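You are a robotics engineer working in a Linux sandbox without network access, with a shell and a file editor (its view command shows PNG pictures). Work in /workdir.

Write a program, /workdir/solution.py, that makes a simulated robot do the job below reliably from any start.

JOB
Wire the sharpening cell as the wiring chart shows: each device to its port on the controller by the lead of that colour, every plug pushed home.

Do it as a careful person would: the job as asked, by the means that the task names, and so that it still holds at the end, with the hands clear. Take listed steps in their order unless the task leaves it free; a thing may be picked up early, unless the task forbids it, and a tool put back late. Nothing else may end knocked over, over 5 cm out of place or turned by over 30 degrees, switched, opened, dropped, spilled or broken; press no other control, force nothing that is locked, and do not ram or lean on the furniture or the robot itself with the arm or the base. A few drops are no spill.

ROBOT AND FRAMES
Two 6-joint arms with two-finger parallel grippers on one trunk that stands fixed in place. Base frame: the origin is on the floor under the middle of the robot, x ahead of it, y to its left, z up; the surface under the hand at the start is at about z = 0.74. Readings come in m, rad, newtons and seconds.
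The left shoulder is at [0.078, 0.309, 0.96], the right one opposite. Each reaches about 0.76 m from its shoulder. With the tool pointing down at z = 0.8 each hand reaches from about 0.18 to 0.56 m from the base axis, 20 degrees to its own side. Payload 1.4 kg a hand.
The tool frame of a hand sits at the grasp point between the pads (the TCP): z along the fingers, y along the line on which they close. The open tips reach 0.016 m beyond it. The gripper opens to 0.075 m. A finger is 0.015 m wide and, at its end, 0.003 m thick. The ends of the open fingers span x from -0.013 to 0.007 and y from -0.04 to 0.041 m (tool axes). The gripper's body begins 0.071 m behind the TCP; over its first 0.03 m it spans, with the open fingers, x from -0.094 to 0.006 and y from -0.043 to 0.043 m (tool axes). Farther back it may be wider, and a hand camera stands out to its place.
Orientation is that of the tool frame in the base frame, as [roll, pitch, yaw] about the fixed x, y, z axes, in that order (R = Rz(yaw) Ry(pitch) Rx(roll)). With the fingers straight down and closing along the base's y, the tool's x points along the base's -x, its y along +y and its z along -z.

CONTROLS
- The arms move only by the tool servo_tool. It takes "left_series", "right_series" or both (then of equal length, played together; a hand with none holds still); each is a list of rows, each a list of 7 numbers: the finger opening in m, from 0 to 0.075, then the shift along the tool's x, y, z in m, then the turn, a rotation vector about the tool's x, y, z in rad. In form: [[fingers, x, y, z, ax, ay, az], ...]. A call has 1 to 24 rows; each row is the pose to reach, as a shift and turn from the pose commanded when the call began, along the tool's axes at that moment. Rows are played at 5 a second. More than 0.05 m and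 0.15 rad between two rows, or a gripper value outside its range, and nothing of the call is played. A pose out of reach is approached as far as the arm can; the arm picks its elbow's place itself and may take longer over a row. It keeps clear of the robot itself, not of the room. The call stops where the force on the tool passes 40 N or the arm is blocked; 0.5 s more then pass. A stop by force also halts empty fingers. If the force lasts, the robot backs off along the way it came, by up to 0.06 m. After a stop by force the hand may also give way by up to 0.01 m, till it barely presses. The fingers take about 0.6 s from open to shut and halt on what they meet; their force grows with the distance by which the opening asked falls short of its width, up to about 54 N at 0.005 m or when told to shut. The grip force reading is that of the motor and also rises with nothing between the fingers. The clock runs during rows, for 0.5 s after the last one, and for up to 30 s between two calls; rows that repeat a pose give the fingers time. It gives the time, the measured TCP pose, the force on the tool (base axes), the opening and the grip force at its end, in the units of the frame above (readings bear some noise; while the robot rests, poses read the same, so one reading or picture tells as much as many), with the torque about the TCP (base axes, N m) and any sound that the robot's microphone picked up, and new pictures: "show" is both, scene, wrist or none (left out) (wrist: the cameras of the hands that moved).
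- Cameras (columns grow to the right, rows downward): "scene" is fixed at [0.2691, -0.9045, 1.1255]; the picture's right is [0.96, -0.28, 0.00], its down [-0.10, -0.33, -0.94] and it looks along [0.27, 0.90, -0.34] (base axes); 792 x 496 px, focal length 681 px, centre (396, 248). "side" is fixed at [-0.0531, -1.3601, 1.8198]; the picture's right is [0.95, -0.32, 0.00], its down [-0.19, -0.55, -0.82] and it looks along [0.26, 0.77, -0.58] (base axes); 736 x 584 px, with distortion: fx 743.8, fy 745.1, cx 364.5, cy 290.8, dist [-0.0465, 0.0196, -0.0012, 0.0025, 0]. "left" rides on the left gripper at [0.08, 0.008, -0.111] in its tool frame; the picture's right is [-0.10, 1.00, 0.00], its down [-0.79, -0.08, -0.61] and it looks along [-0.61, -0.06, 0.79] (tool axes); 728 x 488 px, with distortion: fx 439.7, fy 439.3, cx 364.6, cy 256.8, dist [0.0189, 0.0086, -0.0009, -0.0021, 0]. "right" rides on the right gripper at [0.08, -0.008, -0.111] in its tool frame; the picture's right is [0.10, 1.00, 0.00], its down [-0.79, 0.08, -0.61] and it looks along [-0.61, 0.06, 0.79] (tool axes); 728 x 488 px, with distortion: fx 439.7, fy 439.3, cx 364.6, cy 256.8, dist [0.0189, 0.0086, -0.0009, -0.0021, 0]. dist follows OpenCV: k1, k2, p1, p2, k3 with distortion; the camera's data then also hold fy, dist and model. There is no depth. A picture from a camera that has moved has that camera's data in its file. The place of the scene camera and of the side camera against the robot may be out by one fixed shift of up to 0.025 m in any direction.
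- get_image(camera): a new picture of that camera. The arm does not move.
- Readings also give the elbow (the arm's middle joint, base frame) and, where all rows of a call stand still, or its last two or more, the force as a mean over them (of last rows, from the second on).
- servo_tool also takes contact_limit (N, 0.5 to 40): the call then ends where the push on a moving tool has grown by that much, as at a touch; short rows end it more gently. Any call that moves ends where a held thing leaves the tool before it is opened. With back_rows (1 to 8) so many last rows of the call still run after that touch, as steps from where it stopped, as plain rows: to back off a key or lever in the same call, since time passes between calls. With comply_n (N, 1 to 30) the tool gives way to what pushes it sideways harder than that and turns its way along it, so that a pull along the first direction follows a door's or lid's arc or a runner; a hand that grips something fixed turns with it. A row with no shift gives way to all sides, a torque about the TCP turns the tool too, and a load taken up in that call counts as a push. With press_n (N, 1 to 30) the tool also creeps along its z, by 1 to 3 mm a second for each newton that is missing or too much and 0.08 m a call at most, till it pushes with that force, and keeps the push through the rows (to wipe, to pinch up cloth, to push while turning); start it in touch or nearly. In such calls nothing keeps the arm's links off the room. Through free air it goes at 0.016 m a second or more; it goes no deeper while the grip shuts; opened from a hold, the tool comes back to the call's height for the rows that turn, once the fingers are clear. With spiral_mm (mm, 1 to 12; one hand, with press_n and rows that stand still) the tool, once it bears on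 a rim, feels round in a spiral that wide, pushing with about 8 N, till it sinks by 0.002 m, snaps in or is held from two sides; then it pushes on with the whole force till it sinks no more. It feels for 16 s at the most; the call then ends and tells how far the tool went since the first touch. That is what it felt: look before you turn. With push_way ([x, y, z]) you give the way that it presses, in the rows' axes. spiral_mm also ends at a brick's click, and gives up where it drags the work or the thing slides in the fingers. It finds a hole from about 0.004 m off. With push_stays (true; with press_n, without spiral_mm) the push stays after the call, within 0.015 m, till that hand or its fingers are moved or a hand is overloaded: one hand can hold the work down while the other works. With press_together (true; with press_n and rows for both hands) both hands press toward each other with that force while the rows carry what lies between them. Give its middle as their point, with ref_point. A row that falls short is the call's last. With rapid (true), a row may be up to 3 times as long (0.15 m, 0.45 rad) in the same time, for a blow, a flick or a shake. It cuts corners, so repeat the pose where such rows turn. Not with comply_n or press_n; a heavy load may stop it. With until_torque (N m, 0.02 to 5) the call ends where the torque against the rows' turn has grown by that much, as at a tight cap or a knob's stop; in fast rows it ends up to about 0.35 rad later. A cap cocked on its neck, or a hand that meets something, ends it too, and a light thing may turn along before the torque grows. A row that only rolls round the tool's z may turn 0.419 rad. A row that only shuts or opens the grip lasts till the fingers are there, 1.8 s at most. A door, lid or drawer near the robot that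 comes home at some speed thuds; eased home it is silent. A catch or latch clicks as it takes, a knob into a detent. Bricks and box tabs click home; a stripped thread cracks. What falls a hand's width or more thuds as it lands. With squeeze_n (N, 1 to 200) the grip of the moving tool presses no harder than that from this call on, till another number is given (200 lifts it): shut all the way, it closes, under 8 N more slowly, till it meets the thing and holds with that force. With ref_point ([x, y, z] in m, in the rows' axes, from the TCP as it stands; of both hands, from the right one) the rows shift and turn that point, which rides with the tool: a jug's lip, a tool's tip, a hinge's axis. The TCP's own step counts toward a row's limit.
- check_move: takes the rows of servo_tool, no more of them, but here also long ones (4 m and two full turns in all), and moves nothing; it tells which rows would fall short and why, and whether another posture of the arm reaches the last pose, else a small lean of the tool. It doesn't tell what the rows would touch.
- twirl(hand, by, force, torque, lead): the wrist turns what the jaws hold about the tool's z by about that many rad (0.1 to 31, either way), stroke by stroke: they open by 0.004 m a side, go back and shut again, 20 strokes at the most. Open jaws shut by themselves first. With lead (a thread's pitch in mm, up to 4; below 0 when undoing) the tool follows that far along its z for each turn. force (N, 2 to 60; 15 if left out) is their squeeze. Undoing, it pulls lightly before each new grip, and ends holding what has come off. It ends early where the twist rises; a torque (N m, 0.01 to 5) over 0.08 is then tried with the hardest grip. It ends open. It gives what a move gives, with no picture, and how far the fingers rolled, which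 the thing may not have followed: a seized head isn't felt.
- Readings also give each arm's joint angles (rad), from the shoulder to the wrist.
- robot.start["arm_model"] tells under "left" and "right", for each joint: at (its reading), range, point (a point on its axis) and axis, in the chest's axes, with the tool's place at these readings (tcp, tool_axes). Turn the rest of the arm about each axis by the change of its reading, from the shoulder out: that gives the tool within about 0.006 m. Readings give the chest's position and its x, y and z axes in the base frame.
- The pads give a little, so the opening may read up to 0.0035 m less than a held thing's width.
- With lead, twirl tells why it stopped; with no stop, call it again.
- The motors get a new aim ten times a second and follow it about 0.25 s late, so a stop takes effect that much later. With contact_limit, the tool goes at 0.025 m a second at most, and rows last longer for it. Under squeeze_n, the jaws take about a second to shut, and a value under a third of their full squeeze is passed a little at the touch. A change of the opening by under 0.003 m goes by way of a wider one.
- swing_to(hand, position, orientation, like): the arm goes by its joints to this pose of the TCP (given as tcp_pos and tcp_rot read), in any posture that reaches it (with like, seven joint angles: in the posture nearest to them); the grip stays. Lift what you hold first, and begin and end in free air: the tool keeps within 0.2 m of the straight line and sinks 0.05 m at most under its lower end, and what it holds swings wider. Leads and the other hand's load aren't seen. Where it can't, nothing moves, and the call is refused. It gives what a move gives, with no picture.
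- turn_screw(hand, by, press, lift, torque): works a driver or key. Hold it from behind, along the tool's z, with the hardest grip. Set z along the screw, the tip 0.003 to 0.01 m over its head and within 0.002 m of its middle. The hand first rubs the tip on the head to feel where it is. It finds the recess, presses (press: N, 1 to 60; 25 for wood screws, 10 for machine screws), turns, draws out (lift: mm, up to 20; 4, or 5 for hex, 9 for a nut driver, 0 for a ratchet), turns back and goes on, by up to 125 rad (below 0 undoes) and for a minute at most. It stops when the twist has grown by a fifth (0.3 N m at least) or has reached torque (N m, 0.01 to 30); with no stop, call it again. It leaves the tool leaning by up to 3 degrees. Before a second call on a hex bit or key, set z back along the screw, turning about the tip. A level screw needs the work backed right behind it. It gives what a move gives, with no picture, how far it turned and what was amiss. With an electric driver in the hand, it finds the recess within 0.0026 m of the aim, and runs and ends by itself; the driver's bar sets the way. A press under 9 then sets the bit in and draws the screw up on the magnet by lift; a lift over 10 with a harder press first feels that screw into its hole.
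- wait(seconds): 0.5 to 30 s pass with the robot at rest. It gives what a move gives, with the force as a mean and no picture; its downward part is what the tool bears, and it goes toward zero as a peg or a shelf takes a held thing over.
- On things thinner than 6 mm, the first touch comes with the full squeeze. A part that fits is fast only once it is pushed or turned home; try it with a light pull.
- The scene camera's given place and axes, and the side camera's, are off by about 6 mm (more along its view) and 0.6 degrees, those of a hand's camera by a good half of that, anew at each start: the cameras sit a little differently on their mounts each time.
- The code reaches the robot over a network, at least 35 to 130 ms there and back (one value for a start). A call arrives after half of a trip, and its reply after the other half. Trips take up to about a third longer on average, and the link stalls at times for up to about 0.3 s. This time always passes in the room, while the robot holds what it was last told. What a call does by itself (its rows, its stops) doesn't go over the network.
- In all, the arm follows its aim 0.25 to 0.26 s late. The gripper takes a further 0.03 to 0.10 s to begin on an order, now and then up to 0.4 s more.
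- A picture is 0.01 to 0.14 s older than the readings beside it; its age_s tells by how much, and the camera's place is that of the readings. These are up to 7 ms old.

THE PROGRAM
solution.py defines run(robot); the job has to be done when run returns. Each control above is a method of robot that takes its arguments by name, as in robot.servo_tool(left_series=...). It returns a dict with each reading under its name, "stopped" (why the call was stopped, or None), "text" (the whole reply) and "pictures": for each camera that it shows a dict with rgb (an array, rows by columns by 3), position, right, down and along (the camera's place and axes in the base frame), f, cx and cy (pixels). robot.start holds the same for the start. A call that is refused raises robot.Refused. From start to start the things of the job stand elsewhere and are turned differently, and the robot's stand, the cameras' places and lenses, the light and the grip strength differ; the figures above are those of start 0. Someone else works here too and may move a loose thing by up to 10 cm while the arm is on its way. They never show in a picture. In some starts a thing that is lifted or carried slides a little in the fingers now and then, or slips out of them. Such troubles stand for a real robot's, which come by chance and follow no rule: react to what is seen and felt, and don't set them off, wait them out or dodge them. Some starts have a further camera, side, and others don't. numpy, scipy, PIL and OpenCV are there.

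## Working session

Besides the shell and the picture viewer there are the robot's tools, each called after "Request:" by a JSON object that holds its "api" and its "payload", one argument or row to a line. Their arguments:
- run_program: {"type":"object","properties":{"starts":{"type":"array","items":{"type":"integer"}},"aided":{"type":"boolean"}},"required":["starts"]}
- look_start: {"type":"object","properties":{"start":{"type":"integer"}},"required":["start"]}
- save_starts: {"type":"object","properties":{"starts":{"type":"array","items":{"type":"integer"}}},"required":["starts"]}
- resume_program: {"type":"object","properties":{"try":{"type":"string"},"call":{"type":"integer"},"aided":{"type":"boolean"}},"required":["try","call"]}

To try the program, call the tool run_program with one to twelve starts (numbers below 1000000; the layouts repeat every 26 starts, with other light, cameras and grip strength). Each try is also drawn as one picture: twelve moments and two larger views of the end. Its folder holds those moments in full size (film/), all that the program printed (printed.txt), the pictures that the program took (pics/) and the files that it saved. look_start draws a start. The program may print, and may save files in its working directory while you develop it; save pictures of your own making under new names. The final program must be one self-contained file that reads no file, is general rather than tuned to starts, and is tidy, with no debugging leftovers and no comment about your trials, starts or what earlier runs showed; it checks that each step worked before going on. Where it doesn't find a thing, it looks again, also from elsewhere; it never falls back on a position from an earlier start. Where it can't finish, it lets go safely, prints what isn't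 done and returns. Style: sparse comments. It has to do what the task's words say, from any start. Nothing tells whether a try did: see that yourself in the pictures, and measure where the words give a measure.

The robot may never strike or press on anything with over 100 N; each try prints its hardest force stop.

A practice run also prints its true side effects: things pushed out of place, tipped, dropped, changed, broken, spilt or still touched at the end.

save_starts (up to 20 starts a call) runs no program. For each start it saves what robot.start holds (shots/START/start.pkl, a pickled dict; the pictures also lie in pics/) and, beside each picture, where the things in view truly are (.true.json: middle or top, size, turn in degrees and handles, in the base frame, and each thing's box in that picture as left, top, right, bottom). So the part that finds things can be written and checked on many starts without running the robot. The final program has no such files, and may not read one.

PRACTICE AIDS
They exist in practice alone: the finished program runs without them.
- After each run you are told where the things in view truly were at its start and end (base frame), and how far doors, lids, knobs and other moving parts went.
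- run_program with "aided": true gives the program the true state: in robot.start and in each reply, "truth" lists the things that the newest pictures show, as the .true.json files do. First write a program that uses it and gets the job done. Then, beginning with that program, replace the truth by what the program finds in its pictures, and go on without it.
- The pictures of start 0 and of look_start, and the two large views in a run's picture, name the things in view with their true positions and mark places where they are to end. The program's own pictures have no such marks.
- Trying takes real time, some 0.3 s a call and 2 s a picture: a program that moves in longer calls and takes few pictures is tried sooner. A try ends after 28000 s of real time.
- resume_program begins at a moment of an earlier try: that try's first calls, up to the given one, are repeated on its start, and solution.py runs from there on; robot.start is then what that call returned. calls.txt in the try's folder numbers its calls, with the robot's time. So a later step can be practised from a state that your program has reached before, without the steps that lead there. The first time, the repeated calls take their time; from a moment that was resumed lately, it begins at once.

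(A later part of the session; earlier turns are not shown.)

```bash
cd /workdir && cat src/h_hands.py
```

```text
def between_pads(H, colour, gap):
    """The pose that a plug takes between shut pads, given how far apart they stay."""
    phi, s = grip_of(H)
    R = turns(-EY, phi) @ H[:3, :3]
    before = np.arctan2(R[1, 0], R[0, 0])
    psi = (np.round(before / (5 * DEG)) + np.arange(-12, 13)) * 5 * DEG
    grips = held(phi, psi, 0.0)
    width = width_in(colour, grips)
    miss = np.abs(width - PAD_GIVE - gap) + (width > width_in(colour, H) + 0.002)
    best = ((miss / 0.0005) ** 2 + ((psi - before) / 0.45) ** 2 + 1.5 * (np.abs(np.sin(2 * psi)) > 0.1)).argmin()
    if miss[best] > 0.0016:
        raise Setback('the %s plug is not between the fingers' % colour)
    R = grips[best, :3, :3]
    return frame(R, apply(H, s * EZ) * [1, 0, 1] - s * R[:, 2])


def in_hand(arm, colour, depth=0.0006, tipping=0.005, suspect=False):
    """Looks how the plug sits in the fingers; depth and tipping tell how little is known of that."""
    expected = between_pads(arm.plug, colour, arm.gap)
    view = arm.look()
    ray = expected[:3, 3] - view.mount[:3, 3]
    B = frame(turns(EY, np.arctan2(ray[0], ray[2])), np.zeros(3))

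    def fit(slid, tipped, depth, tipping):
        H = frame(turns(EY, tipped), PAD) @ shifted(expected, slid * expected[:3, 2] - PAD)
        H, agree, disagree = fit_plug([view], colour, inv(B) @ H, [0.004, 0.0006, depth, 0.008, tipping, 0.008],
                                      [inv(B) @ view.mount])
        doubt = 5 * abs(slid) + 0.4 * abs(tipped) + 0.08 * bool(tipped)
        return (agree - disagree) / (agree + disagree + 0.05) - doubt, B @ H

    score, H = fit(0, 0, depth, tipping)
    displaced = norm((H - expected)[::2, 3]) > 0.0012 + 1.5 * depth
    if score < 0.6 or displaced:
        gone = lacking(view, colour, inv(view.mount) @ expected) > 0.1
        say('in hand: slid?', score, gripinfo(H), gone)  #D
        moves = [(0, k * 0.2) for k in (-3, -2, -1, 1, 2, 3) if gone or suspect]
        moves += [(k * 0.005, 0) for k in range(-2, 3) if gone or suspect or displaced or depth > 0.001]
        moved = max((fit(*move, 0.002, max(tipping, 0.025)) for move in moves), key=lambda option: option[0], default=[0])
        if gone or moved[0] > (max(score, 0.55) if suspect else 0.65):
            score, H = moved
        else:
            # It is in its place, but its cable or the background blurs its outline.
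            say('in hand: blurred', moved[0])  #D
            score, H = 0.5, H if apart(H, expected)[0] < 0.0025 else expected
    say('in hand', arm.hand, gripinfo(arm.plug), '->', gripinfo(H), score, arm.gap, truthof(view, view.tool @ H, colour))  #D
    view.fitted = inv(view.mount) @ H
    dump('hand', [view], colour)  #D
    if score < 0.25:
        raise Setback('the %s plug is not seen in the fingers' % colour)
    arm.plug = H
    return view


def park(arm):
    T = frame(attitude(0, 25 * DEG), [0.3, 0.36 * arm.side, 1.04])
    if apart(arm.T, T)[0] > 0.03:
        arm.travel(T)


def fold(arm):
    """Shuts the empty fingers, which then hide less; they open again if they meet something."""
    if arm.opening > 0:
        arm.grip(0.0, 3)
        if arm.gap > 0.0008:
            say('FOLD caught', arm.gap)  #D
            arm.grip(0.05, 3)


def pick(arm, colour, plug, front):
    """Takes a loose plug by its front or its rear and lifts it."""
    def aim():
        cost, T, opening = picking(arm, plug, colour, front)
        if not np.isfinite(cost):
            raise Awkward('the %s plug is out of reach' % colour)
        say('aim', cost, gripinfo(inv(T) @ plug.pose), 'skew', np.arcsin(T[:3, 1] @ plug.pose[:3, 2]) / DEG, 'tilt', np.arcsin(T[2, 1]) / DEG, 'q2', arm.postures(T)[2])  #D
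        # The fingers stay shut down to this height, so that no cable that arches above gets between them.
        height = 0.021 + 0.016 * np.tan(min(np.arcsin(abs(plug.pose[2, 2])), 65 * DEG))
        if height > 0.05:
            arm.opening = opening
        return T, unit(EZ - T[2, 1] * T[:3, 1]), opening, height

    park(arm.other)
    fold(arm)
    T, up, opening, height = aim()
    try:
        arm.travel(T, short_by=0.055 * up)
        view = arm.look()
        plug = find_again(view, plug, colour, arm.room)
        dump('hover', view, colour, [inv(view.T) @ plug.pose] if plug else [])  #D
        if plug is None:
            raise Setback('the %s plug is no longer where it was' % colour)
        T, up, opening, height = aim()
        if apart(arm.T, T)[1] > 0.6:
            arm.travel(T, short_by=0.055 * up)
        arm.move(shifted(T, 0.055 * up), 0.015)
        arm.move(shifted(T, height * up), 0.012, 0.003)
        arm.grip(opening, 3)
        arm.move(shifted(T, 0.018 * up), 0.012, 0.002)
        view = arm.look()
        P, agree, disagree = fit_plug([view], colour, plug.pose, [0.004, 0.004, 0.004, 0.03, 0.03, 0.15])
        ray = P[:3, 3] - view.T[:3, 3]
        P = shifted(P, -ray / ray[2] * max(P[2, 3] - plug.pose[2, 3] - 0.001, 0))
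        dump('low', view, colour)  #D
        say('low', (P - plug.pose)[:3, 3] * 1e3, agree, disagree, truthof(view, P, colour))  #D
        if agree - 0.6 * disagree < 0.35:
            raise Setback('the %s plug is no longer where it was' % colour)
        T = P @ inv(plug.pose) @ T
        arm.move(shifted(T, 0.01 * up), 0.006, 0.0015)
        arm.move(T, 0.004)
        arm.settle(T, (0.0018, 0.0018, 0.0012), tries=2)
        arm.settle(T, 0.0035, tries=4)
        say('touch', (arm.T - T)[:3, 3] * 1e3, 'load', arm.load * 1e3)  #D
        if apart(arm.T, T)[0] > 0.006:
            raise Awkward('the fingers do not get down to the %s plug' % colour)
        H = inv(arm.T) @ P
        arm.grip(0.0, 4)
        say('shut', arm.hand, gripinfo(H), arm.gap, arm.reply['stopped'])  #D
        arm.plug = between_pads(H, colour, arm.gap)
    finally:
        arm.room.tried.append(T)
    lift_clear(arm, colour)


def lift_clear(arm, colour):
    """Lifts a plug that has just been gripped, and puts it back if another lead's cable comes up with it."""
    T = arm.T
    for rise, depth, tipping in ((0.04, 0.0015, 0.06), (0.035, 0.001, 0.02)):
        arm.withdraw(0, rise, 0.012)
        if not in_jaws(in_hand(arm, colour, depth, tipping), colour, arm.room) or len(arm.room.tried) > 5:
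            return
    arm.move(shifted(T, 0.004 * EZ), 0.01)
    let_go(arm)
    raise Setback('another cable is caught with the %s plug' % colour)


def taking(giver, colour, socket):
    """The grips by which the other hand may take a held plug, their costs, and the plug's poses when home."""
    taker = giver.other
    rear, rear_costs = rear_grips(colour)
    if grip_of(giver.plug)[1] > 0:
        grips, (costs, homes) = rear, insertion(taker, socket, colour, rear)
        costs = costs + rear_costs
    else:
        (grips, costs), homes = front_grips(colour), None
        later = insertion(giver, socket, colour, rear)[0] + rear_costs
        good = later < later.min() + 1.5
        costs = costs + [np.min(crowding(taker, G, giver, rear[good], colour) + later[good], initial=np.inf) for G in grips]
    return grips, costs + crowding(giver, giver.plug, taker, grips, colour), homes


def take(giver, colour, P, G):
    """Brings a held plug to the pose P, where the other hand shuts on it with the grip G."""
    taker = giver.other
    giver.travel(P @ inv(giver.plug), 0.025)
    seen = in_hand(giver, colour)
    if crowding(giver, giver.plug, taker, G[None], colour)[0] > 7.5:
        raise Setback('the %s plug has shifted in the fingers' % colour)
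    P = giver.T @ giver.plug
    taker.opening = width_in(colour, G) + SPREAD + 0.012
    taker.travel(backed(P @ inv(G), 0.05))
    for back in (0.03, 0.012):
        taker.move(backed(P @ inv(G), back), 0.012, 0.002)
        view = taker.look()
        before = P  #D
        P = aligned(view, colour, P, 0.008 + 0.3 * back)
        camera = shifted(giver.T @ seen.mount, P[:3, 3] - (giver.T @ giver.plug)[:3, 3])
        Q, agree, disagree = fit_plug([view, seen], colour, P, [0.003] * 3 + [0.05] * 3, [view.T, camera])
        say('take', (inv(taker.T) @ Q - inv(taker.T) @ before)[:3, 3] * 1e3, np.degrees(apart(P, Q)[1]), agree, disagree, truthof(view, Q, colour))  #D
        dump('take', [view], colour)  #D
        if disagree > 0.45 * agree:
            raise Setback('the other hand does not make out the %s plug' % colour)
        P = Q
        taker.opening = width_in(colour, G) + SPREAD
    before = giver.T @ giver.plug
    taker.move(P @ inv(G), 0.005, 0.001)
    H = inv(taker.T) @ giver.T @ giver.plug @ inv(before) @ P
    say('at', (H - G)[:3, 3] * 1e3, 'giver moved', apart(giver.T @ giver.plug, before)[0] * 1e3, 'load', taker.load * 1e3)  #D
    if apart(G, H)[0] > 0.0035:
        raise Setback('the hands did not meet to pass the %s plug' % colour)
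    for squeeze, excess in ((10, 0.001), (200, 0.0003)):
        taker.grip(0.0, 6, squeeze_n=squeeze)
        say('squeeze', squeeze, (taker.gap - width_in(colour, G)) * 1e3)  #D
        if taker.gap > width_in(colour, G) + excess:
            taker.grip(taker.gap + SPREAD, 3, squeeze_n=200)
            raise Setback('the fingers caught more than the %s plug' % colour)
    taker.plug = between_pads(H, colour, taker.gap)


def hand_over(giver, colour, socket, spot, anchor):
    """Passes a plug to the other hand, which takes it by the free end."""
    taker, shun = giver.other, []
    while taker.plug is None:
        cost, P, G = meeting(giver, taker, *taking(giver, colour, socket), spot, anchor, shun)
        if not np.isfinite(cost) or len(shun) == 3:
            raise Setback('the hands cannot pass the %s plug' % colour)
        say('meet', giver.hand, cost, P[:3, 3], P[:3, 2], gripinfo(G), 'q2', giver.postures(P @ inv(giver.plug))[2], taker.postures(P @ inv(G))[2])  #D
        try:
            take(giver, colour, P, G)
        except Setback:
            say('RETAKE', sys.exc_info()[1])  #D
            shun.append((P, G))
            if apart(taker.T, giver.T)[0] < 0.1:
                taker.grip(taker.gap + SPREAD if taker.opening == 0 else taker.opening, 3)
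                taker.withdraw(0.05)
            park(taker)
            in_hand(giver, colour)
    giver.grip(giver.gap + SPREAD, 3)
    giver.plug = None
    giver.withdraw(0.03, pace=0.01)
    giver.withdraw(0.035, pace=0.02)
    park(giver)
    in_hand(taker, colour, 0.0025, 0.02)


def pin_at(arm, colour, R, place):
    """The tool's pose that puts the held plug's tip at a place, with the plug turned as R."""
    return frame(R, place - R @ pin_tip(colour)) @ inv(arm.plug)


def opening_of(socket, view, cal, level):
    """Where a picture shows a socket's opening, by the marks around it if it is hidden."""
    places = apply(cal.row, MARKS)
    marks = view.marks()
    pairs = match_marks(marks, places, 0.005)
    uv = view.project(cal.socket(socket))
    if len(pairs):
        weight = 1 / (np.linalg.norm(places[pairs[:, 0]] - cal.socket(socket), axis=1) + 0.015) ** 2
        uv = uv + np.average(marks[pairs[:, 1], :2] - view.project(places[pairs[:, 0]]), 0, weight)
    say('hole', list(SOCKETS).index(socket) in pairs[:, 0], len(pairs), uv - view.project(cal.socket(socket)))  #D
    return view.on_level(uv, level)


def lower(arm, colour, R, place, within):
    """Lets the pin down on a place until it rests there, within so much, or is well below it; returns its offset."""
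    tip, stalls = apply(arm.plug, pin_tip(colour)), 0
    T = pin_at(arm, colour, R, place + 0.004 * EZ)
    arm.move(T, 0.004)
    arm.settle(T, (within, within, 0.002), tip, 5)
    lowest, grit, load = apply(arm.T, tip)[2], arm.grit.copy(), arm.load
    trace = [(apply(arm.T, tip) - place) * 1e3]  #D
    for _ in range(16):
        arm.settle(pin_at(arm, colour, R, np.r_[place[:2], lowest - 0.0022 - 0.001 * min(stalls, 2)]), 0.0008, tip, 1)
        at = apply(arm.T, tip)
        stalls, lowest = (stalls + 1, lowest) if at[2] > lowest - 0.0006 else (0, at[2])
        # What stops the pin is not the joints' friction.
        arm.grit, arm.load = grit.copy(), load
        trace.append((at - place) * 1e3)  #D
        if stalls >= 3 and norm((at - place)[:2]) < within or stalls == 7 or lowest < place[2] - 0.006:
            break
    say('lower', *['%.1f,%.1f,%.1f' % tuple(t) for t in trace], 'load', load * 1e3, truthof(None, arm.T @ arm.plug, colour))  #D
    return at - place


def push_home(arm, colour, level):
    """Presses the held plug down, harder step by step; returns whether it snapped home."""
    tip = apply(arm.plug, pin_tip(colour))
    sunk = level - apply(arm.T, tip)[2]
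    trace = []  #D
    for force in (4, 8, 11, 14, 17, 20):
        if arm.snapped or force > 14 and sunk < 0.0015 and level - apply(arm.T, tip)[2] < 0.006:
            break
        if arm.press(force, tip):
            break
        trace.append('%d:%.1f' % (force, (apply(arm.T, tip)[2] - level) * 1e3))  #D
    if arm.snapped:
        arm.press(10, tip)
    arm.relax()
    say('push', *trace, 'relaxed', (apply(arm.T, tip)[2] - level) * 1e3, arm.snapped, truthof(None, arm.T @ arm.plug, colour))  #D
    return arm.snapped


def cable_by(view, colour, hole):
    """The direction in which a picture with the held plug shows a cable lying on the seat round a hole, or None."""
    steps = np.arange(-0.011, 0.011, 0.0005)
    spots = np.c_[tuple(grid(steps, steps, 0.0017))]
    others = (view.vivid & (silhouette(view, colour, view.fitted, 0.002) == 0)).astype(np.uint8)
    # A cable that looks too thick hangs in the air, nearer to the camera.
    near = spots[sample(thinner(others, 0.0051 * view.scale(hole)), view.project(hole + spots)) > 0.5, :2]
    if len(near): say('cable by', len(near), np.sort(np.linalg.norm(near, axis=1))[:12:11] * 1e3)  #D
    if len(near) < 100 or (np.linalg.norm(near, axis=1) < PLUGS[colour][0][1]).sum() < 12:
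        return None
    normal = np.linalg.eigh(np.cov(near.T))[1][:, 0]
    return np.r_[normal * np.copysign(1, near.mean(0) @ normal), 0]


def rake(arm, colour, R, hole, way):
    """Pushes a cable away from a socket with the held plug's pin."""
    start = hole + 0.007 * (np.cross(EZ, way) - way)
    turn, length = grid(np.arange(-1, 2) * 40 * DEG, (0.025, 0.035, 0.045))
    ends = pin_at(arm, colour, R, start + turns(EZ, turn) @ way * length[:, None] - 0.001 * EZ)
    cost = strain(arm, ends, arm.gap)[0] - 100 * length * np.cos(turn)
    say('RAKE', way, cost.min(), length[cost.argmin()])  #D
    if np.isfinite(cost.min()):
        arm.withdraw(0, 0.012)
        arm.move(pin_at(arm, colour, R, start + 0.012 * EZ), 0.01)
        lower(arm, colour, R, start, 0.003)
        arm.move(ends[cost.argmin()], 0.004)
        arm.withdraw(0, 0.015)
        arm.move(pin_at(arm, colour, R, hole + 0.012 * EZ), 0.01)


def insert(arm, colour, socket):
    """One go at a socket with the held plug."""
    cal = arm.cal
    (cost,), (home,) = insertion(arm, socket, colour, arm.plug[None])
    say('insert', colour, socket, arm.hand, cost, 'q2', arm.postures(home @ inv(arm.plug))[2])  #D
    if not np.isfinite(cost):
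        raise Setback('the %s plug is held badly for its socket' % colour)
    R = home[:3, :3]
    arm.room.tried.append(home @ inv(arm.plug))
    arm.travel(pin_at(arm, colour, R, cal.socket(socket) + 0.018 * EZ), 0.025)
    view = in_hand(arm, colour)
    if cal.learn(view):
        note_labels(view, arm.room)
    hole = opening_of(socket, view, cal, TOP)
    away = unit((hole - view.T[:3, 3]) * [1, 1, 0])
    # With the pin's tip resting beside the opening, one picture tells how far apart they are.
    offset = lower(arm, colour, R, hole + away * beside(colour), 0.002)
    if norm(offset[:2]) > 0.006 or offset[2] > 0.006:
        raise Setback('something holds the %s plug back' % colour)
    view = in_hand(arm, colour)
    level = np.clip(apply(arm.T @ arm.plug, pin_tip(colour))[2], TOP - 0.008, TOP + 0.008)
    hole = opening_of(socket, view, cal, level)
    dump('socket', view, colour, marks=[hole])  #D
    way = cable_by(view, colour, hole)
    if way is not None:
        rake(arm, colour, R, hole, way)
    spots = np.c_[tuple(grid(np.arange(-6, 7) * 0.0005, np.arange(-6, 7) * 0.0005, 0))]
    chance, drift = np.exp(-((spots ** 2).sum(1) - 0.3 * (spots @ away) ** 2) / 0.002 ** 2), np.zeros(3)
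    for _ in range(4):
        aim = spots[chance.argmax()] - drift
        arm.withdraw(0, level + 0.006 - apply(arm.T @ arm.plug, pin_tip(colour))[2])
        arm.snapped = False
        offset = lower(arm, colour, R, hole + aim, 0.0008) * [1, 1, 0]
        say('landed', (aim + offset) * 1e3, 'away', away)  #D
        if norm(offset) < 0.005 and push_home(arm, colour, level) or arm.snapped:
            return
        chance *= 1 - 0.9 * np.exp(-((spots - aim - offset) ** 2).sum(1) / 0.0015 ** 2)
        drift = np.clip(0.6 * offset, -0.002, 0.002)
    raise Setback('the %s plug did not go into %s' % (colour, socket))


def seat_plug(arm, colour, socket, spot, anchor):
    """Passes a held plug between the hands until one has it right, and puts it in; returns that arm."""
    for _ in range(3):
        for _ in range(3):
            if insertion(arm, socket, colour, arm.plug[None])[0][0] < 12:
                break
            hand_over(arm, colour, socket, spot, anchor)
            arm = arm.other
        if attempt(insert, arm, colour, socket):
            return arm
        arm.withdraw(0, 0.03)
        in_hand(arm, colour, suspect=True)
    raise Setback('the %s plug does not go into %s' % (colour, socket))


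def let_go(arm):
    """Opens the fingers and draws them up out of the cable's way."""
    arm.grip(max(arm.gap + RELEASE + PAD_GIVE, 0.016), 3)
    arm.plug = None
    arm.withdraw(0.02, 0.015, 0.01)
    arm.leave()
    arm.follow(arm.column(arm.q, 0.92), 0.02)
    arm.opening = 0.05
    arm.follow(arm.column(arm.q, 0.96), 0.01)


def lay_down(arm, colour, places, costs):
    """Lays the held plug on the table at one of some places."""
    k, yaw, lean = grid(np.arange(len(places)), np.arange(-90, 91, 15) * DEG, np.arange(-15, 46, 10) * DEG)
    T = frame(attitude(yaw, lean), places[k])
    P = T @ arm.plug
    low = np.minimum(apply(P, np.array([pin_tip(colour), -0.02 * EZ]))[..., 2].min(1) - 0.005, T[:, 2, 3] - 0.016)
    T = shifted(T, np.outer(TABLE + 0.002 - low, EZ))
    cost = (costs[k] + strain(arm, T, 0.03)[0] + 3 * P[:, 2, 2] ** 2 + 0.5 * P[:, 0, 2]
            + 100 * np.maximum(arm.span(T) - 0.22, 0))
    T = T[cost.argmin()]
    say('lay down', T[:3, 3], cost.min())  #D
    arm.travel(T, 0.02, 0.02 * EZ)
    arm.move(T, 0.006)
    let_go(arm)


def catch(arm, T):
    """Takes a cable between the fingers at the pose T."""
    park(arm.other)
    arm.opening = TOWING
    arm.room.tried.append(T)
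    arm.travel(T, 0.025, 0.025 * EZ)
    arm.move(shifted(T, 0.015 * EZ), 0.01, 0.002)
    arm.move(T, 0.005)
    arm.settle(T, (0.002, 0.002, 0.001), tries=2)
    arm.grip(0.0, 4)
    say('tow', arm.hand, T[:3, 3], (arm.T - T)[:3, 3] * 1e3, 'gap', arm.gap)  #D
    if not 0.0005 < arm.gap < 0.005:
        let_go(arm)
        raise Setback('the fingers did not catch the cable')


def tow(arm, plug, places, costs):
    """Carries a plug by its held cable to one of some places."""
    T = arm.T
    hanging = min(norm(T[:3, 3] - plug), 0.15)
    k, share, yaw, pitch = grid(np.arange(len(places)), (1.0, 0.75, 0.5), np.arange(-1, 2) * 30 * DEG, np.arange(3) * 15 * DEG)
    shifts = (places[k] - plug) * [1, 1, 0] * share[:, None]
    ends = T[:3, 3] + shifts + (TABLE + 0.02 + 0.1 * hanging - T[2, 3]) * EZ
    goals = frame(turns(-EY, pitch) @ turns(EZ, yaw) @ T[:3, :3], ends)
    cost = (costs[k] + strain(arm, goals, TOWING)[0] + 4 * (1 - share) + 8 * short(np.linalg.norm(shifts, axis=1), 0.08)
            + yaw ** 2 + pitch ** 2 + 10 * short(arm.room.clearance(np.insert(ends - 0.016 * EZ, 3, 0, axis=1)), 0.05))
    if arm.room.anchor is not None:
        cost += 60 * np.maximum(np.linalg.norm(ends - arm.room.anchor, axis=1) - min(0.32 - 1.2 * hanging, 0.22), 0)
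    say('tow to', ends[cost.argmin()], cost.min(), share[cost.argmin()], yaw[cost.argmin()], pitch[cost.argmin()])  #D
    if np.isfinite(cost.min()):
        arm.travel(goals[cost.argmin()], 0.02, 0.025 * EZ, TOP + 0.05 + 0.5 * hanging)
        arm.move(goals[cost.argmin()], 0.006)
    let_go(arm)
```

```bash
cd /workdir && cat src/i_job.py
```

```text
WIRING = {'green': ('2', 'lamp'), 'yellow': ('3', 'sensor'), 'blue': ('CAM', 'camera'), 'red': ('MOTOR', 'relay')}
# For the right or left hand: places from which to look for the controller, then poses in the row's frame.
FIRST_LOOKS = [(0.33, 0.05, 0.97, 10), (0.27, 0.14, 1.0, 10), (0.25, 0.0, 0.97, -5), (0.38, 0.0, 0.97, 10),
               (0.25, -0.04, 0.97, 10), (0.3, 0.08, 0.97, 0), (0.36, 0.14, 0.97, 10), (0.42, 0.08, 0.97, 10)]
LATER_LOOKS = [(0.02, 0.0, 0.9, -25, 25, 0), (-0.03, -0.04, 0.93, -30, 10, -20), (0.0, 0.05, 0.88, 10, 15, 15),
               (0.0, 0.14, 0.95, -60, 0, 0), (-0.03, 0.28, 0.94, 0, 10, 0)]
PATIENCE = 5000
AROUND = np.array([[1, 0, 0], [0, 1, 0], [-1, 0, 0], [0, -1, 0]])
# Where to look for a lost plug, from the middle between its lead's sockets.
SEARCH = np.array([[0.17, 0, 0], [0.2, 0.17, 0], [0.2, -0.17, 0], [0, 0.08, 0], [0, -0.08, 0], [0.05, 0.3, 0],
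                   [0.05, -0.3, 0]]) + (TABLE - TOP) * EZ


def distinct(places):
    kept = []
    for place in places:
        if all(norm(place - other) > 0.04 for other in kept):
            kept.append(place)
    return kept


class Job:
    def __init__(self, robot):
        start, hands = robot.start, ('left', 'right')
        chains = {hand: Chain(start['arm_model'][hand], np.round(start['chest position'], 3)) for hand in hands}
        views = {hand: View(start['pictures'][hand]) for hand in hands}
        self.cal = Calibration(chains, {hand: inv(chain.fk(chain.q0)) @ views[hand].T for hand, chain in chains.items()})
        for hand, view in views.items():
            self.cal.learn_tips(hand, view)
        self.room = Room(self.cal)
        self.arms = [Arm(robot, hand, chain, self.room) for hand, chain in chains.items()]
        self.arms[0].other, self.arms[1].other = self.arms[::-1]
        self.seen = {colour: [] for colour in PLUGS}

    def study(self, arm, T):
        """Calibrates an arm on a picture from a pose; returns how many marks it showed."""
        if not attempt(arm.travel, T):
            return 0
        view = arm.look()
        self.cal.learn_tips(arm.hand, view)
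        count = self.cal.learn(view)
        if count:
            note_labels(view, self.room)
        dump('survey', view, 'red', [])  #D
        return count

    def survey(self):
        """Finds the row of boxes and calibrates both arms on it."""
        for arm in self.arms:
            park(arm)
        for arm in self.arms[::-1]:
            if not any(self.study(arm, frame(attitude(-20 * DEG * arm.side, lean * DEG), [x, y * arm.side, z]))
                       for x, y, z, lean in FIRST_LOOKS):
                raise Setback('the controller was not found')
            for x, y, z, yaw, lean, side in LATER_LOOKS:
                ahead, aside = grid((0, 0.03, -0.03), (0, 0.04, 0.08, 0.12, 0.16))
                places = np.c_[x + ahead, (y + aside) * arm.side, z + 0 * aside]
                poses = frame(attitude(arm.side * yaw * DEG, lean * DEG, arm.side * side * DEG), apply(self.cal.row, places))
                q = arm.postures(poses)
                cost = effort(arm, q) + 20 * np.hypot(ahead, aside)
                cost[arm.clearance(np.nan_to_num(q)) < 0.015] = np.inf
                if np.isfinite(cost.min()):
                    self.study(arm, poses[cost.argmin()])
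            park(arm)
        say('survey', self.cal.place, list(self.cal.tips), len(self.cal.sights))  #D

    def look_at(self, targets, distance, earlier=(), slant=0.0):
        """Looks at some places with the hand that sees them best, from another side than earlier pictures did."""
        centre = np.mean(targets, axis=0)
        earlier = [view for view in earlier if view.inside(view.project(centre), 20)]
        shun = [unit(centre - view.T[:3, 3]) for view in earlier]
        for _ in range(3):
            options = []
            for arm in self.arms:
                cost, T = viewpoint(arm, np.array(targets), distance, shun, slant)
                options.append((cost + sum(view.hand != arm.hand for view in earlier[-1:]) + apart(arm.T, T)[0], arm, T))
            cost, arm, T = cheapest(options)
            if not np.isfinite(cost):
                break
            attempt(park, arm.other)
            if attempt(arm.travel, T):
                fold(arm)
                return arm.look()
            shun.append(unit(centre - apply(T, arm.camera)))
        return None

    def order(self):
        """Looks over the table; returns the leads' colours, those that lie on others first."""
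        above = set()
        for side in (-1, 1):
            targets = [apply(self.cal.row, [x, side * y, TABLE]) for x in (0.14, 0.23, 0.32) for y in (0, 0.17, 0.34)]
            view = self.look_at(targets, 0.4)
            if view is not None:
                dump('over', view, 'red', [])  #D
                above |= overlaps(view, self.room)
                for colour, places in self.seen.items():
                    places += [view.on_level(uv, TABLE + 0.006) for uv in blobs(view, colour, self.room)]
        order, left = [], list(WIRING)
        while left:
            order.append(min(left, key=lambda colour: sum((other, colour) in above for other in left)))
            left.remove(order[-1])
        say('order', order, above, {c: len(distinct(p)) for c, p in self.seen.items()})  #D
        return order

    def open_sockets(self, colour):
        return [name for name in WIRING[colour] if name not in self.room.plugged]

    def middle(self, colour):
        return np.mean([self.cal.socket(name) for name in WIRING[colour]], axis=0)

    def find(self, colour):
        """A lead's loose plugs."""
        count = len(self.open_sockets(colour))
        seen = distinct(self.seen[colour])
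        search = seen[count:] + list(self.middle(colour) + SEARCH)
        targets = seen[:count] or [search.pop(0)]
        views, plugs, hints, chased = [], [], [], []
        for k in range(12):
            spread = 0.025 if hints or count == 2 else 0.07
            view = self.look_at([place + spread * way for place in targets for way in AROUND], 0.27, views)
            if view is not None:
                views.append(view)
                hints = find_plugs(views, colour, self.room, plugs)
                dump('find', view, colour, [inv(view.T) @ plug.pose for plug in plugs])  #D
                say('find', colour, k, view.hand, [fmt(plug.pose[:3, 3]) for plug in plugs], len(hints), truths(colour))  #D
            if len(plugs) >= count or plugs and k >= 2:
                break
            chased += targets
            hints = [place for place in hints if sum(norm(place - other) < 0.04 for other in chased) < 3]
            targets = distinct(hints + (targets if hints and k == 0 else []))[:count - len(plugs)]
            if not targets and view is not None:
                targets = [place for place in cable_end(view, colour, self.room, self.middle(colour))
                           if all(norm(place - other) > 0.06 for other in chased)]
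            if not targets and not search:
                break
            targets = targets or [search.pop(0)]
        self.seen[colour] = [plug.pose[:3, 3] for plug in plugs]
        if not plugs:
            raise Awkward('no loose %s plug is in sight' % colour)
        return plugs

    def plan(self, colour, plugs, limit):
        """Which plug goes to which socket, which arm picks it up, and whether by its front."""
        sockets, (grips, costs) = self.open_sockets(colour), rear_grips(colour)
        fits = {(arm, name): min((insertion(arm, name, colour, grips)[0] + costs).min(), 15)
                for arm in self.arms for name in sockets}
        options = []
        for plug, arm, front in product(plugs, self.arms, (True, False)):
            cost = picking(arm, plug, colour, front)[0]
            # The port comes first: nothing tall stands by it that the cable could wind round.
            options += [(cost + fits[arm.other if front else arm, name] + 6 * (name != WIRING[colour][0])
                         + 18 * abs(plug.pose[1, 3] - self.cal.socket(name)[1]), plug, name, arm, front)
                        for name in sockets if cost < limit]
            say('  option', plug.pose[:3, 3], arm.hand, front, cost, [round(fits[arm.other if front else arm, name], 1) for name in sockets])  #D
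        if not options:
            raise Awkward('the %s plug lies badly for the hands' % colour)
        cost, plug, socket, arm, front = cheapest(options)  #D
        say('plan', colour, socket, cost, plug.pose[:3, 3], plug.pose[:3, 2], arm.hand, 'front' if front else 'rear')  #D
        return cheapest(options)[1:]

    def connect(self, colour, limit):
        """Puts one loose plug of a lead in one of its sockets, unless picking it up costs more than a limit."""
        room = self.room
        ends = [self.cal.socket(name) + 0.06 * EZ for name in WIRING[colour] if name in room.plugged]
        room.anchor, room.bow = ends[0] if ends else None, None
        plugs = self.find(colour)
        plug, socket, arm, front = self.plan(colour, plugs, limit)
        others = [other.pose for other in plugs if other is not plug]
        anchor = (ends + [apply(P, TAIL) for P in others + [plug.pose]])[0]
        spot = np.r_[(plug.pose[:2, 3] + self.cal.socket(socket)[:2]) / 2, 0.91]
        pick(arm, colour, plug, front)
        # A cable keeps its curve, so the plug's roll decides where the lead's other end comes to lie.
        outward = unit(EX + 0.7 * unit((anchor - self.cal.socket(socket)) * [1, 1, 0]))
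        if others:
            room.bow = unit((others[0] - plug.pose)[:3, 3] @ (arm.T @ arm.plug)[:3, :3] * [1, 1, 0]), outward
        job_save(self, colour=colour, socket=socket, hand=arm.hand, spot=spot, anchor=anchor)  #D
        arm = seat_plug(arm, colour, socket, spot, anchor)
        axes = (arm.T @ arm.plug)[:3, :3]
        room.plugged[socket] = Seat(colour, np.arctan2(-axes[0, 1], axes[1, 1]))
        room.tried.clear()
        self.seen[colour] = [] if ends else [self.cal.socket(socket) + 0.17 * outward + (TABLE - TOP) * EZ]
        say('DONE', colour, socket, '' if room.bow is None else axes @ room.bow[0])  #D
        let_go(arm)

    def places_for(self, colour, others=()):
        seen = [place for other, places in self.seen.items() if other != colour for place in places]
        return free_places(self.middle(colour), seen + list(others))

    def shift(self, colour, behind):
        """Moves a lead's loose plug out into the open by its cable; a lost one is sought before or behind the boxes."""
        seated = [self.cal.socket(name) - 0.04 * EX for name in WIRING[colour] if behind and name in self.room.plugged]
        centre = (self.seen[colour] + seated + [self.middle(colour) + SEARCH[0] / 2])[0]
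        views, cable = [], []
        for k in range(7):
            views += filter(None, [self.look_at(centre + np.vstack([0.08 * AROUND, 0.01 * AROUND]), 0.3, views, min(k, 1) * 0.5)])
            dump('tow', views[-1], colour, [])  #D
            if len(views) > 3:
                cable = lead_points(views, colour, self.room, centre)
                if (np.linalg.norm(cable - centre, axis=1) < 0.08).sum() > 100:
                    break
        if len(cable) < 20:
            raise Setback('the %s cable is not in sight' % colour)
        others = np.vstack([lead_points(views, other, self.room, centre) for other in PLUGS if other != colour])
        plug = centre if self.seen[colour] else max(cable, key=lambda point: norm(point - self.middle(colour)))
        for _ in range(2):
            cost, T, arm = cheapest([(*towing(arm, cable, others, plug), arm) for arm in self.arms])
            say('shift', colour, plug, len(views), len(cable), len(others), cost)  #D
            if cost < 30 and attempt(catch, arm, T):
                tow(arm, plug, *self.places_for(colour, others))
                self.seen[colour] = [plug + (arm.T - T)[:3, 3] * [1, 1, 0], *self.seen[colour][1:], plug]
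                return
        raise Setback('the %s cable is out of reach' % colour)

    def retire(self, arm, colour):
        if arm.plug is not None:
            lay_down(arm, colour, *self.places_for(colour))
            self.seen[colour].insert(0, np.r_[arm.T[:2, 3], TABLE])
        park(arm)

    def recover(self, colour):
        """Lays down what a hand still holds and takes both hands away."""
        holder = next((arm for arm in self.arms if arm.plug is not None and arm.gap > 0.0015), None)
        arms = sorted(self.arms, key=lambda arm: arm is holder)
        for arm in arms:
            if arm is not holder:
                arm.plug = None
                if arm.T[2, 3] < 1.0:
                    arm.grip(max(arm.opening, arm.gap + RELEASE), 3)
                    arm.withdraw(0.02, 0.02)
        for _ in range(4):
            arms = [arm for arm in arms if not attempt(self.retire, arm, colour)]
            for arm in arms:
                if arm.plug is None:
                    fold(arm)
                arm.withdraw(0.015, 0.025)
        if holder is not None and holder.plug is not None:
            let_go(holder)

    def inspect(self):
        """Looks at the seated plugs, and counts those as loose that are not seen home in their sockets."""
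        self.room.popped = False
        for group in (('camera', 'sensor'), ('CAM', '1', '2', '3', '4', 'MOTOR'), ('lamp', 'relay')):
            doubted, views = {name: [] for name in group if name in self.room.plugged}, []
            while doubted and len(views) < 3:
                view = self.look_at([self.cal.socket(name) + 0.015 * EZ for name in doubted], 0.24, views, 40 * DEG)
                if view is None:
                    break
                views.append(view)
                self.cal.learn(view)
                for name, readings in doubted.items():
                    readings.append(seat_gap(view, name, self.room))
                doubted = {name: readings for name, readings in doubted.items() if not is_home(readings, False)}
                dump('check', view, 'red', [])  #D
            for name, readings in doubted.items():
                if readings and not is_home(readings, True):
                    say('NOT SEATED', name)  #D
                    self.seen[self.room.plugged.pop(name).colour].insert(0, self.cal.socket(name))

    def lay(self, colour):
        """Connects both ends of a lead, trying again after setbacks."""
        setbacks, shifts, awkward = 0, 0, False
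        while self.open_sockets(colour) and setbacks < 7 and self.arms[0].reply['time_s'] < PATIENCE:
            try:
                job_save(self, colour=colour)  #D
                if self.room.popped:
                    self.inspect()
                if awkward:
                    shifts, awkward = shifts + 1, False
                    self.shift(colour, shifts % 2)
                self.connect(colour, 8 + 4 * shifts)
                setbacks = shifts = 0
            except TROUBLE as setback:
                say('SETBACK', colour, setback, '' if isinstance(setback, Setback) else 'CRASH ' + traceback.format_exc()[-900:].replace('\n', '|'))  #D
                setbacks += 1
                awkward = isinstance(setback, Awkward) or setbacks % 3 == 0
                self.recover(colour)

    def wire(self):
        self.survey()
        order = self.order()
        for _ in range(4):
            for colour in order:
                attempt(self.lay, colour)
            attempt(self.inspect)
            if not any(self.open_sockets(colour) for colour in order):
                break


def run(robot):
    robot = Spy(robot)  #D
    job = Job(robot)
    try:
        job.wire()
    except TROUBLE as trouble:
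        print('Stopped early: %s.' % trouble)
    attempt(job.recover, None)
    missing = [(colour, socket) for colour in WIRING for socket in job.open_sockets(colour)]
    for colour, socket in missing:
        print('Not done: the %s lead is not plugged into socket "%s".' % (colour, socket))
    if not missing:
        print('All four leads are plugged in.')
    say('END', TIMES)  #D
```

```bash
cd /workdir && cat tmp/f10.py; cat ev.py; grep -h "shut " runs/04[01]_*/log.txt runs/039_*/log.txt | head -10; sed -n 1,94p src/x_dev.py
```

```text
from dev import *
import re
rows=pickle.load(open('tmp/hand_rows.pkl','rb'))
by={(r['run'],r['call']):r for r in rows}
S=[]
for run in sorted({r['run'] for r in rows}):
    L=open(f'runs/{run}/log.txt').read().split('\n')
    for i,l in enumerate(L):
        if re.match(r' *\d+ shut ',l):
            seq=[]
            for m in L[i+1:]:
                if re.match(r' *\d+ (meet|SETBACK|DONE|ATTEMPT|shut|lay|lower)',m): break
                k=re.match(r' *(\d+) in hand [lr]',m)
                if k and (run,int(k[1])) in by: seq.append(by[run,int(k[1])])
            if seq: S.append((seq,m.split()[1] if m.strip() else ''))
print(len(S))
for c in PLUGS:
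  for name,lo,hi in (('rear<50',0,50),('50-135',50,135),('neg',-180,0)):
    A=[s[0] for s,_ in S if s[0]['colour']==c and lo<s[0]['phi0']<=hi and s[0]['true']>45 and abs(s[0]['dphi'])<12]
    if not A: continue
    o=np.array([r['old']-r['true'] for r in A]); n=np.array([r['est']-r['true'] for r in A])
    print('%-6s %-8s n %3d old mean %5.1f rms %4.1f >5: %2d | new mean %5.1f rms %4.1f >5: %2d | corr(dphi,old) %.2f'%(c,name,len(A),o.mean(),np.sqrt((o**2).mean()),(abs(o)>5).sum(),n.mean(),np.sqrt((n**2).mean()),(abs(n)>5).sum(),np.corrcoef(n-o,o)[0,1]))
print('direct:')
for s,end in S:
    if end=='lower' and s[-1]['true']>4: print(s[0]['run'],s[0]['call'],s[0]['colour'],'phi %.0f > %.0f'%(s[0]['phi0'],s[-1]['phi']),'first: old %.0f new %.0f true %.0f'%(s[0]['old'],s[0]['est'],s[0]['true']),'at socket',s[-1]['true'])
print(sum(e=='lower' for _,e in S))
import sys,re,glob
# ev.py RUN [starts]: one line per event
pat=re.compile(r'SETBACK|RAKE|FOLD|RETAKE|REINSERT|ATTEMPT|DONE|NOT SEATED|END|recover|!.*(block|force|REFUSED|reach|left the)|lay down|shift|order')
for d in sorted(glob.glob('/workdir/runs/%s_start*'%sys.argv[1]),key=lambda d:int(d.split('start')[-1])):
    if len(sys.argv)>2 and d.split('start')[-1] not in sys.argv[2:]: continue
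    o=[]
    for l in open(d+'/log.txt'):
        if not pat.search(l): continue
        w=l.split(); t=' '.join(w[1:])
        if w[1]=='DONE': t='+'+w[2][0]+':'+w[3]
        elif w[1]=='END': t='END '+re.search(r"'wall': \d+",l).group(0)
        elif w[1]=='order': t=''.join(x[0] for x in re.findall(r"'(\w+)'",l)[:4])
        elif w[1]=='shift': t='TOW'
        elif w[1]=='lay': t='lay'
        else: t=re.sub(r'SETBACK (\w)\w+',r'X\1',t); t=re.sub(r'\b(the|plug|red|green|blue|yellow|servo_tool) ?','',t)[:60].replace('{}','')
        o.append(w[0]+' '+t.strip())
    print(d.split('/')[-1]+':',' | '.join(o))
  60 shut left [phi 114.9 psi -180 s 11.8 off 1.0 y -0.6] 0.0121 None
 142 shut left [phi -74.5 psi -60 s 11.2 off -2.7 y -0.6] 0.0164 None
 235 shut left [phi 115.0 psi 180 s 11.2 off 1.9 y 0.1] 0.0122 None
 318 shut left [phi 85.4 psi 180 s -5.5 off 0.0 y -1.6] 0.0117 None
 419 shut left [phi 104.6 psi -180 s 12.2 off 1.2 y -0.1] 0.0159 None
 542 shut left [phi 100.0 psi -135 s -6.9 off 0.9 y 0.7] 0.0087 None
 668 shut right [phi 115.0 psi -180 s 11.3 off 1.2 y 0.4] 0.0119 None
 743 shut right [phi -80.3 psi 59 s -9.4 off -3.2 y 0.8] 0.0118 None
 896 shut left [phi -50.8 psi 45 s 5.5 off 0.3 y 0.6] 0.0178 None
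 936 shut left [phi 25.0 psi 90 s -7.2 off -0.2 y 0.3] 0.009 None
import pickle, time, sys, traceback
TIMES={}
np.set_printoptions(precision=3,suppress=True,linewidth=200)
NUM=[0]; LOG=[]
def show(v): return (255*np.clip(v.rgb*.75,0,1)**.8).astype(np.uint8)
def fmt(a):
    if isinstance(a,(float,np.floating)): return '%.4g'%a if abs(a)<.1 else '%.2f'%a
    if isinstance(a,np.ndarray) and a.dtype.kind=='f': return '('+' '.join(('%.3f' if np.abs(a).max()<1.001 else '%.1f')%x for x in a.ravel())+')'
    return str(a)
def say(*a):
    t=CALLS[0] if 'CALLS' in globals() else 0
    with open('log.txt','a') as f: f.write('%4d '%t+' '.join(fmt(x) for x in a)+'\n')
def gripinfo(H):
    phi,s=grip_of(H); R=turns(-EY,phi)@H[:3,:3]; off=(PAD-H[:3,3])@np.cross(EY,H[:3,2])
    return '[phi %.1f psi %.0f s %.1f off %.1f y %.1f]'%(phi/DEG,np.arctan2(R[1,0],R[0,0])/DEG,s*1e3,off*1e3,H[1,3]*1e3)
def draw_plug(im,v,colour,C,col=(255,0,255)):
    half,pin,_=PLUGS[colour]
    p,n,rad=plug_outline(v,colour,C); P=apply(C,p); uv=v.pixels(P)+n*(rad*v.f[0]/P[:,2])[:,None]
    for u in np.vstack([uv,v.pixels(apply(C,[[0,0,half[2]+pin]]))]):
        if v.inside(u,1): im[int(round(u[1])),int(round(u[0]))]=col
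    return im
def crop(im,u,r=90,k=2):
    return cv2.resize(cv2.getRectSubPix(im,(2*r,2*r),(float(round(u[0]))+.5,float(round(u[1]))+.5)),None,fx=k,fy=k,interpolation=cv2.INTER_NEAREST)
def put(n,im): cv2.imwrite(n+'.jpg',im[...,::-1],[1,93])
def dump(tag,views,colour,Cs=None,marks=()):
    n='d%04d_%s'%(CALLS[0],tag)
    with open('views.pkl','ab') as f: pickle.dump((tag,colour,Cs,[{k:getattr(v,k,None) for k in ('call','hand','T','tool','mount','fitted','q','way','hands')} for v in (views if isinstance(views,list) else [views])]),f)
    if Cs is not None:
        im=show(views)
        for C in Cs:
            try: draw_plug(im,views,colour,C)
            except Exception: pass
        return put(n,im)
    o=[]
    for v in views if isinstance(views,list) else [views]:
        im=show(v)
        try:
            draw_plug(im,v,colour,v.fitted)
            for m in marks:
                u=np.round(v.project(m)).astype(int)
                if v.inside(u,1): im[u[1],u[0]]=(0,255,255)
            o.append(crop(im,np.clip(v.project(marks[0])+[0,30] if len(marks) else v.pixels(v.fitted[:3,3]),90,v.size-90)))
        except Exception: o.append(cv2.resize(im,(360,360)))
    put(n,np.hstack(o))
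UP={}; VERBOSE=[0]; TRUTH=[None]; CALLS=[0]
def truthof(view,P,colour):
    T=TRUTH[0]
    if not T: return ''
    T=[t for t in (T['things'] if isinstance(T,dict) else T) if t['name']==colour+' plug']
    if not T: return ''
    half,pin,_=PLUGS[colour]; c=apply(P,[0,0,pin/2-.005])
    t=min(T,key=lambda t:norm(t['centre']-c))
    return 'TRUE %s tilt %s yaw %s'%(fmt((c-t['centre'])*1e3),t.get('tilt'),t.get('yaw'))
def truths(colour):
    T=TRUTH[0]
    if not T: return ''
    return 'TRUE '+' '.join('%s t%s y%s z%s'%(t['centre'],t.get('tilt'),t.get('yaw'),t.get('foot_top_z')) for t in (T['things'] if isinstance(T,dict) else T) if t['name']==colour+' plug')
T0=time.time()
class Spy:
    def __init__(s,robot): s.r=robot; s.start=robot.start; s.Refused=robot.Refused
    def __getattr__(s,n):
        def f(**k):
            t0=time.time()
            try: r=getattr(s.r,n)(**k)
            except s.Refused as e: say('   ! REFUSED',n,str(e)[:150]); raise
            CALLS[0]+=1; TIMES[n]=round(TIMES.get(n,0)+time.time()-t0,1); TIMES['cpu']=round(time.process_time()); TIMES['sim']=r.get('time_s'); TIMES['wall']=round(time.time()-T0)
            if r.get('truth'):
                TRUTH[0]=T=r['truth']
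                for t in (T['things'] if isinstance(T,dict) else T):
                    if t['name'].endswith(' plug') and t.get('tilt',90)<15 and .78<t['centre'][2]<.789:
                        key=(t['name'][0],min(UP,key=lambda k:abs(k[1]-t['centre'][1])+(k[0]!=t['name'][0]),default=(0,9))[1])
                        if key not in UP or abs(key[1]-t['centre'][1])>.01: key=(t['name'][0],t['centre'][1])
                        now=round((t['centre'][2]-(.782 if key[0] in 'yg' else .784))*1e3)
                        if UP.get(key)!=now: say('  UP',key[0],key[1],now,'tilt',t.get('tilt'))
                        UP[key]=now
            ex={a[:22]:str(b)[:110] for a,b in r.items() if 'out of reach' in a or 'sound' in a or 'heard' in a or 'micro' in a}
            if ex or r.get('stopped'): say('   !',n,r.get('stopped'),ex)
            return r
        return f
def job_save(job,name=None,**kw):
    rs=[a.robot for a in job.arms]
    for a in job.arms: a.robot=None; a.reply={k:v for k,v in a.reply.items() if k!='pictures'}
    d=lambda o:{k:v for k,v in o.__dict__.items()}
    S=dict(cal={k:v for k,v in d(job.cal).items() if k!='chains'},chains={h:d(c) for h,c in job.cal.chains.items()},room=dict(labels=job.room.labels,tried=job.room.tried,anchor=job.room.anchor,bow=job.room.bow,plugged={k:tuple(v) for k,v in job.room.plugged.items()}),
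        arms=[{k:v for k,v in d(a).items() if k not in('chain','cal','room','other')} for a in job.arms],job={k:v for k,v in d(job).items() if k not in('cal','room','arms','robot')},calls=CALLS[0],kw=kw)
    pickle.dump(S,open(name or 's%04d.pkl'%CALLS[0],'wb'))
    for a,r in zip(job.arms,rs): a.robot=r
def job_load(robot,name):
    S=pickle.load(open(name,'rb'))
    def mk(C,d): o=C.__new__(C); o.__dict__.update(d); return o
    job=mk(Job,S['job']); job.robot=robot; job.cal=mk(Calibration,S['cal']); job.cal.chains={h:mk(Chain,c) for h,c in S['chains'].items()}
    job.room=mk(Room,{'anchor':None,'bow':None,'popped':False,'labels':{},**S['room']}); job.room.cal=job.cal; job.room.plugged={k:Seat(*v) for k,v in job.room.plugged.items()}; job.arms=[mk(Arm,{'load':np.zeros(6),'camera':hand_lumps(a['side'])[-1,:3],**a}) for a in S['arms']]
    for a,b in zip(job.arms,job.arms[::-1]): a.robot,a.chain,a.cal,a.room,a.other=robot,job.cal.chains[a.hand],job.cal,job.room,b
    CALLS[0]=S['calls']; return job,S['kw']
```

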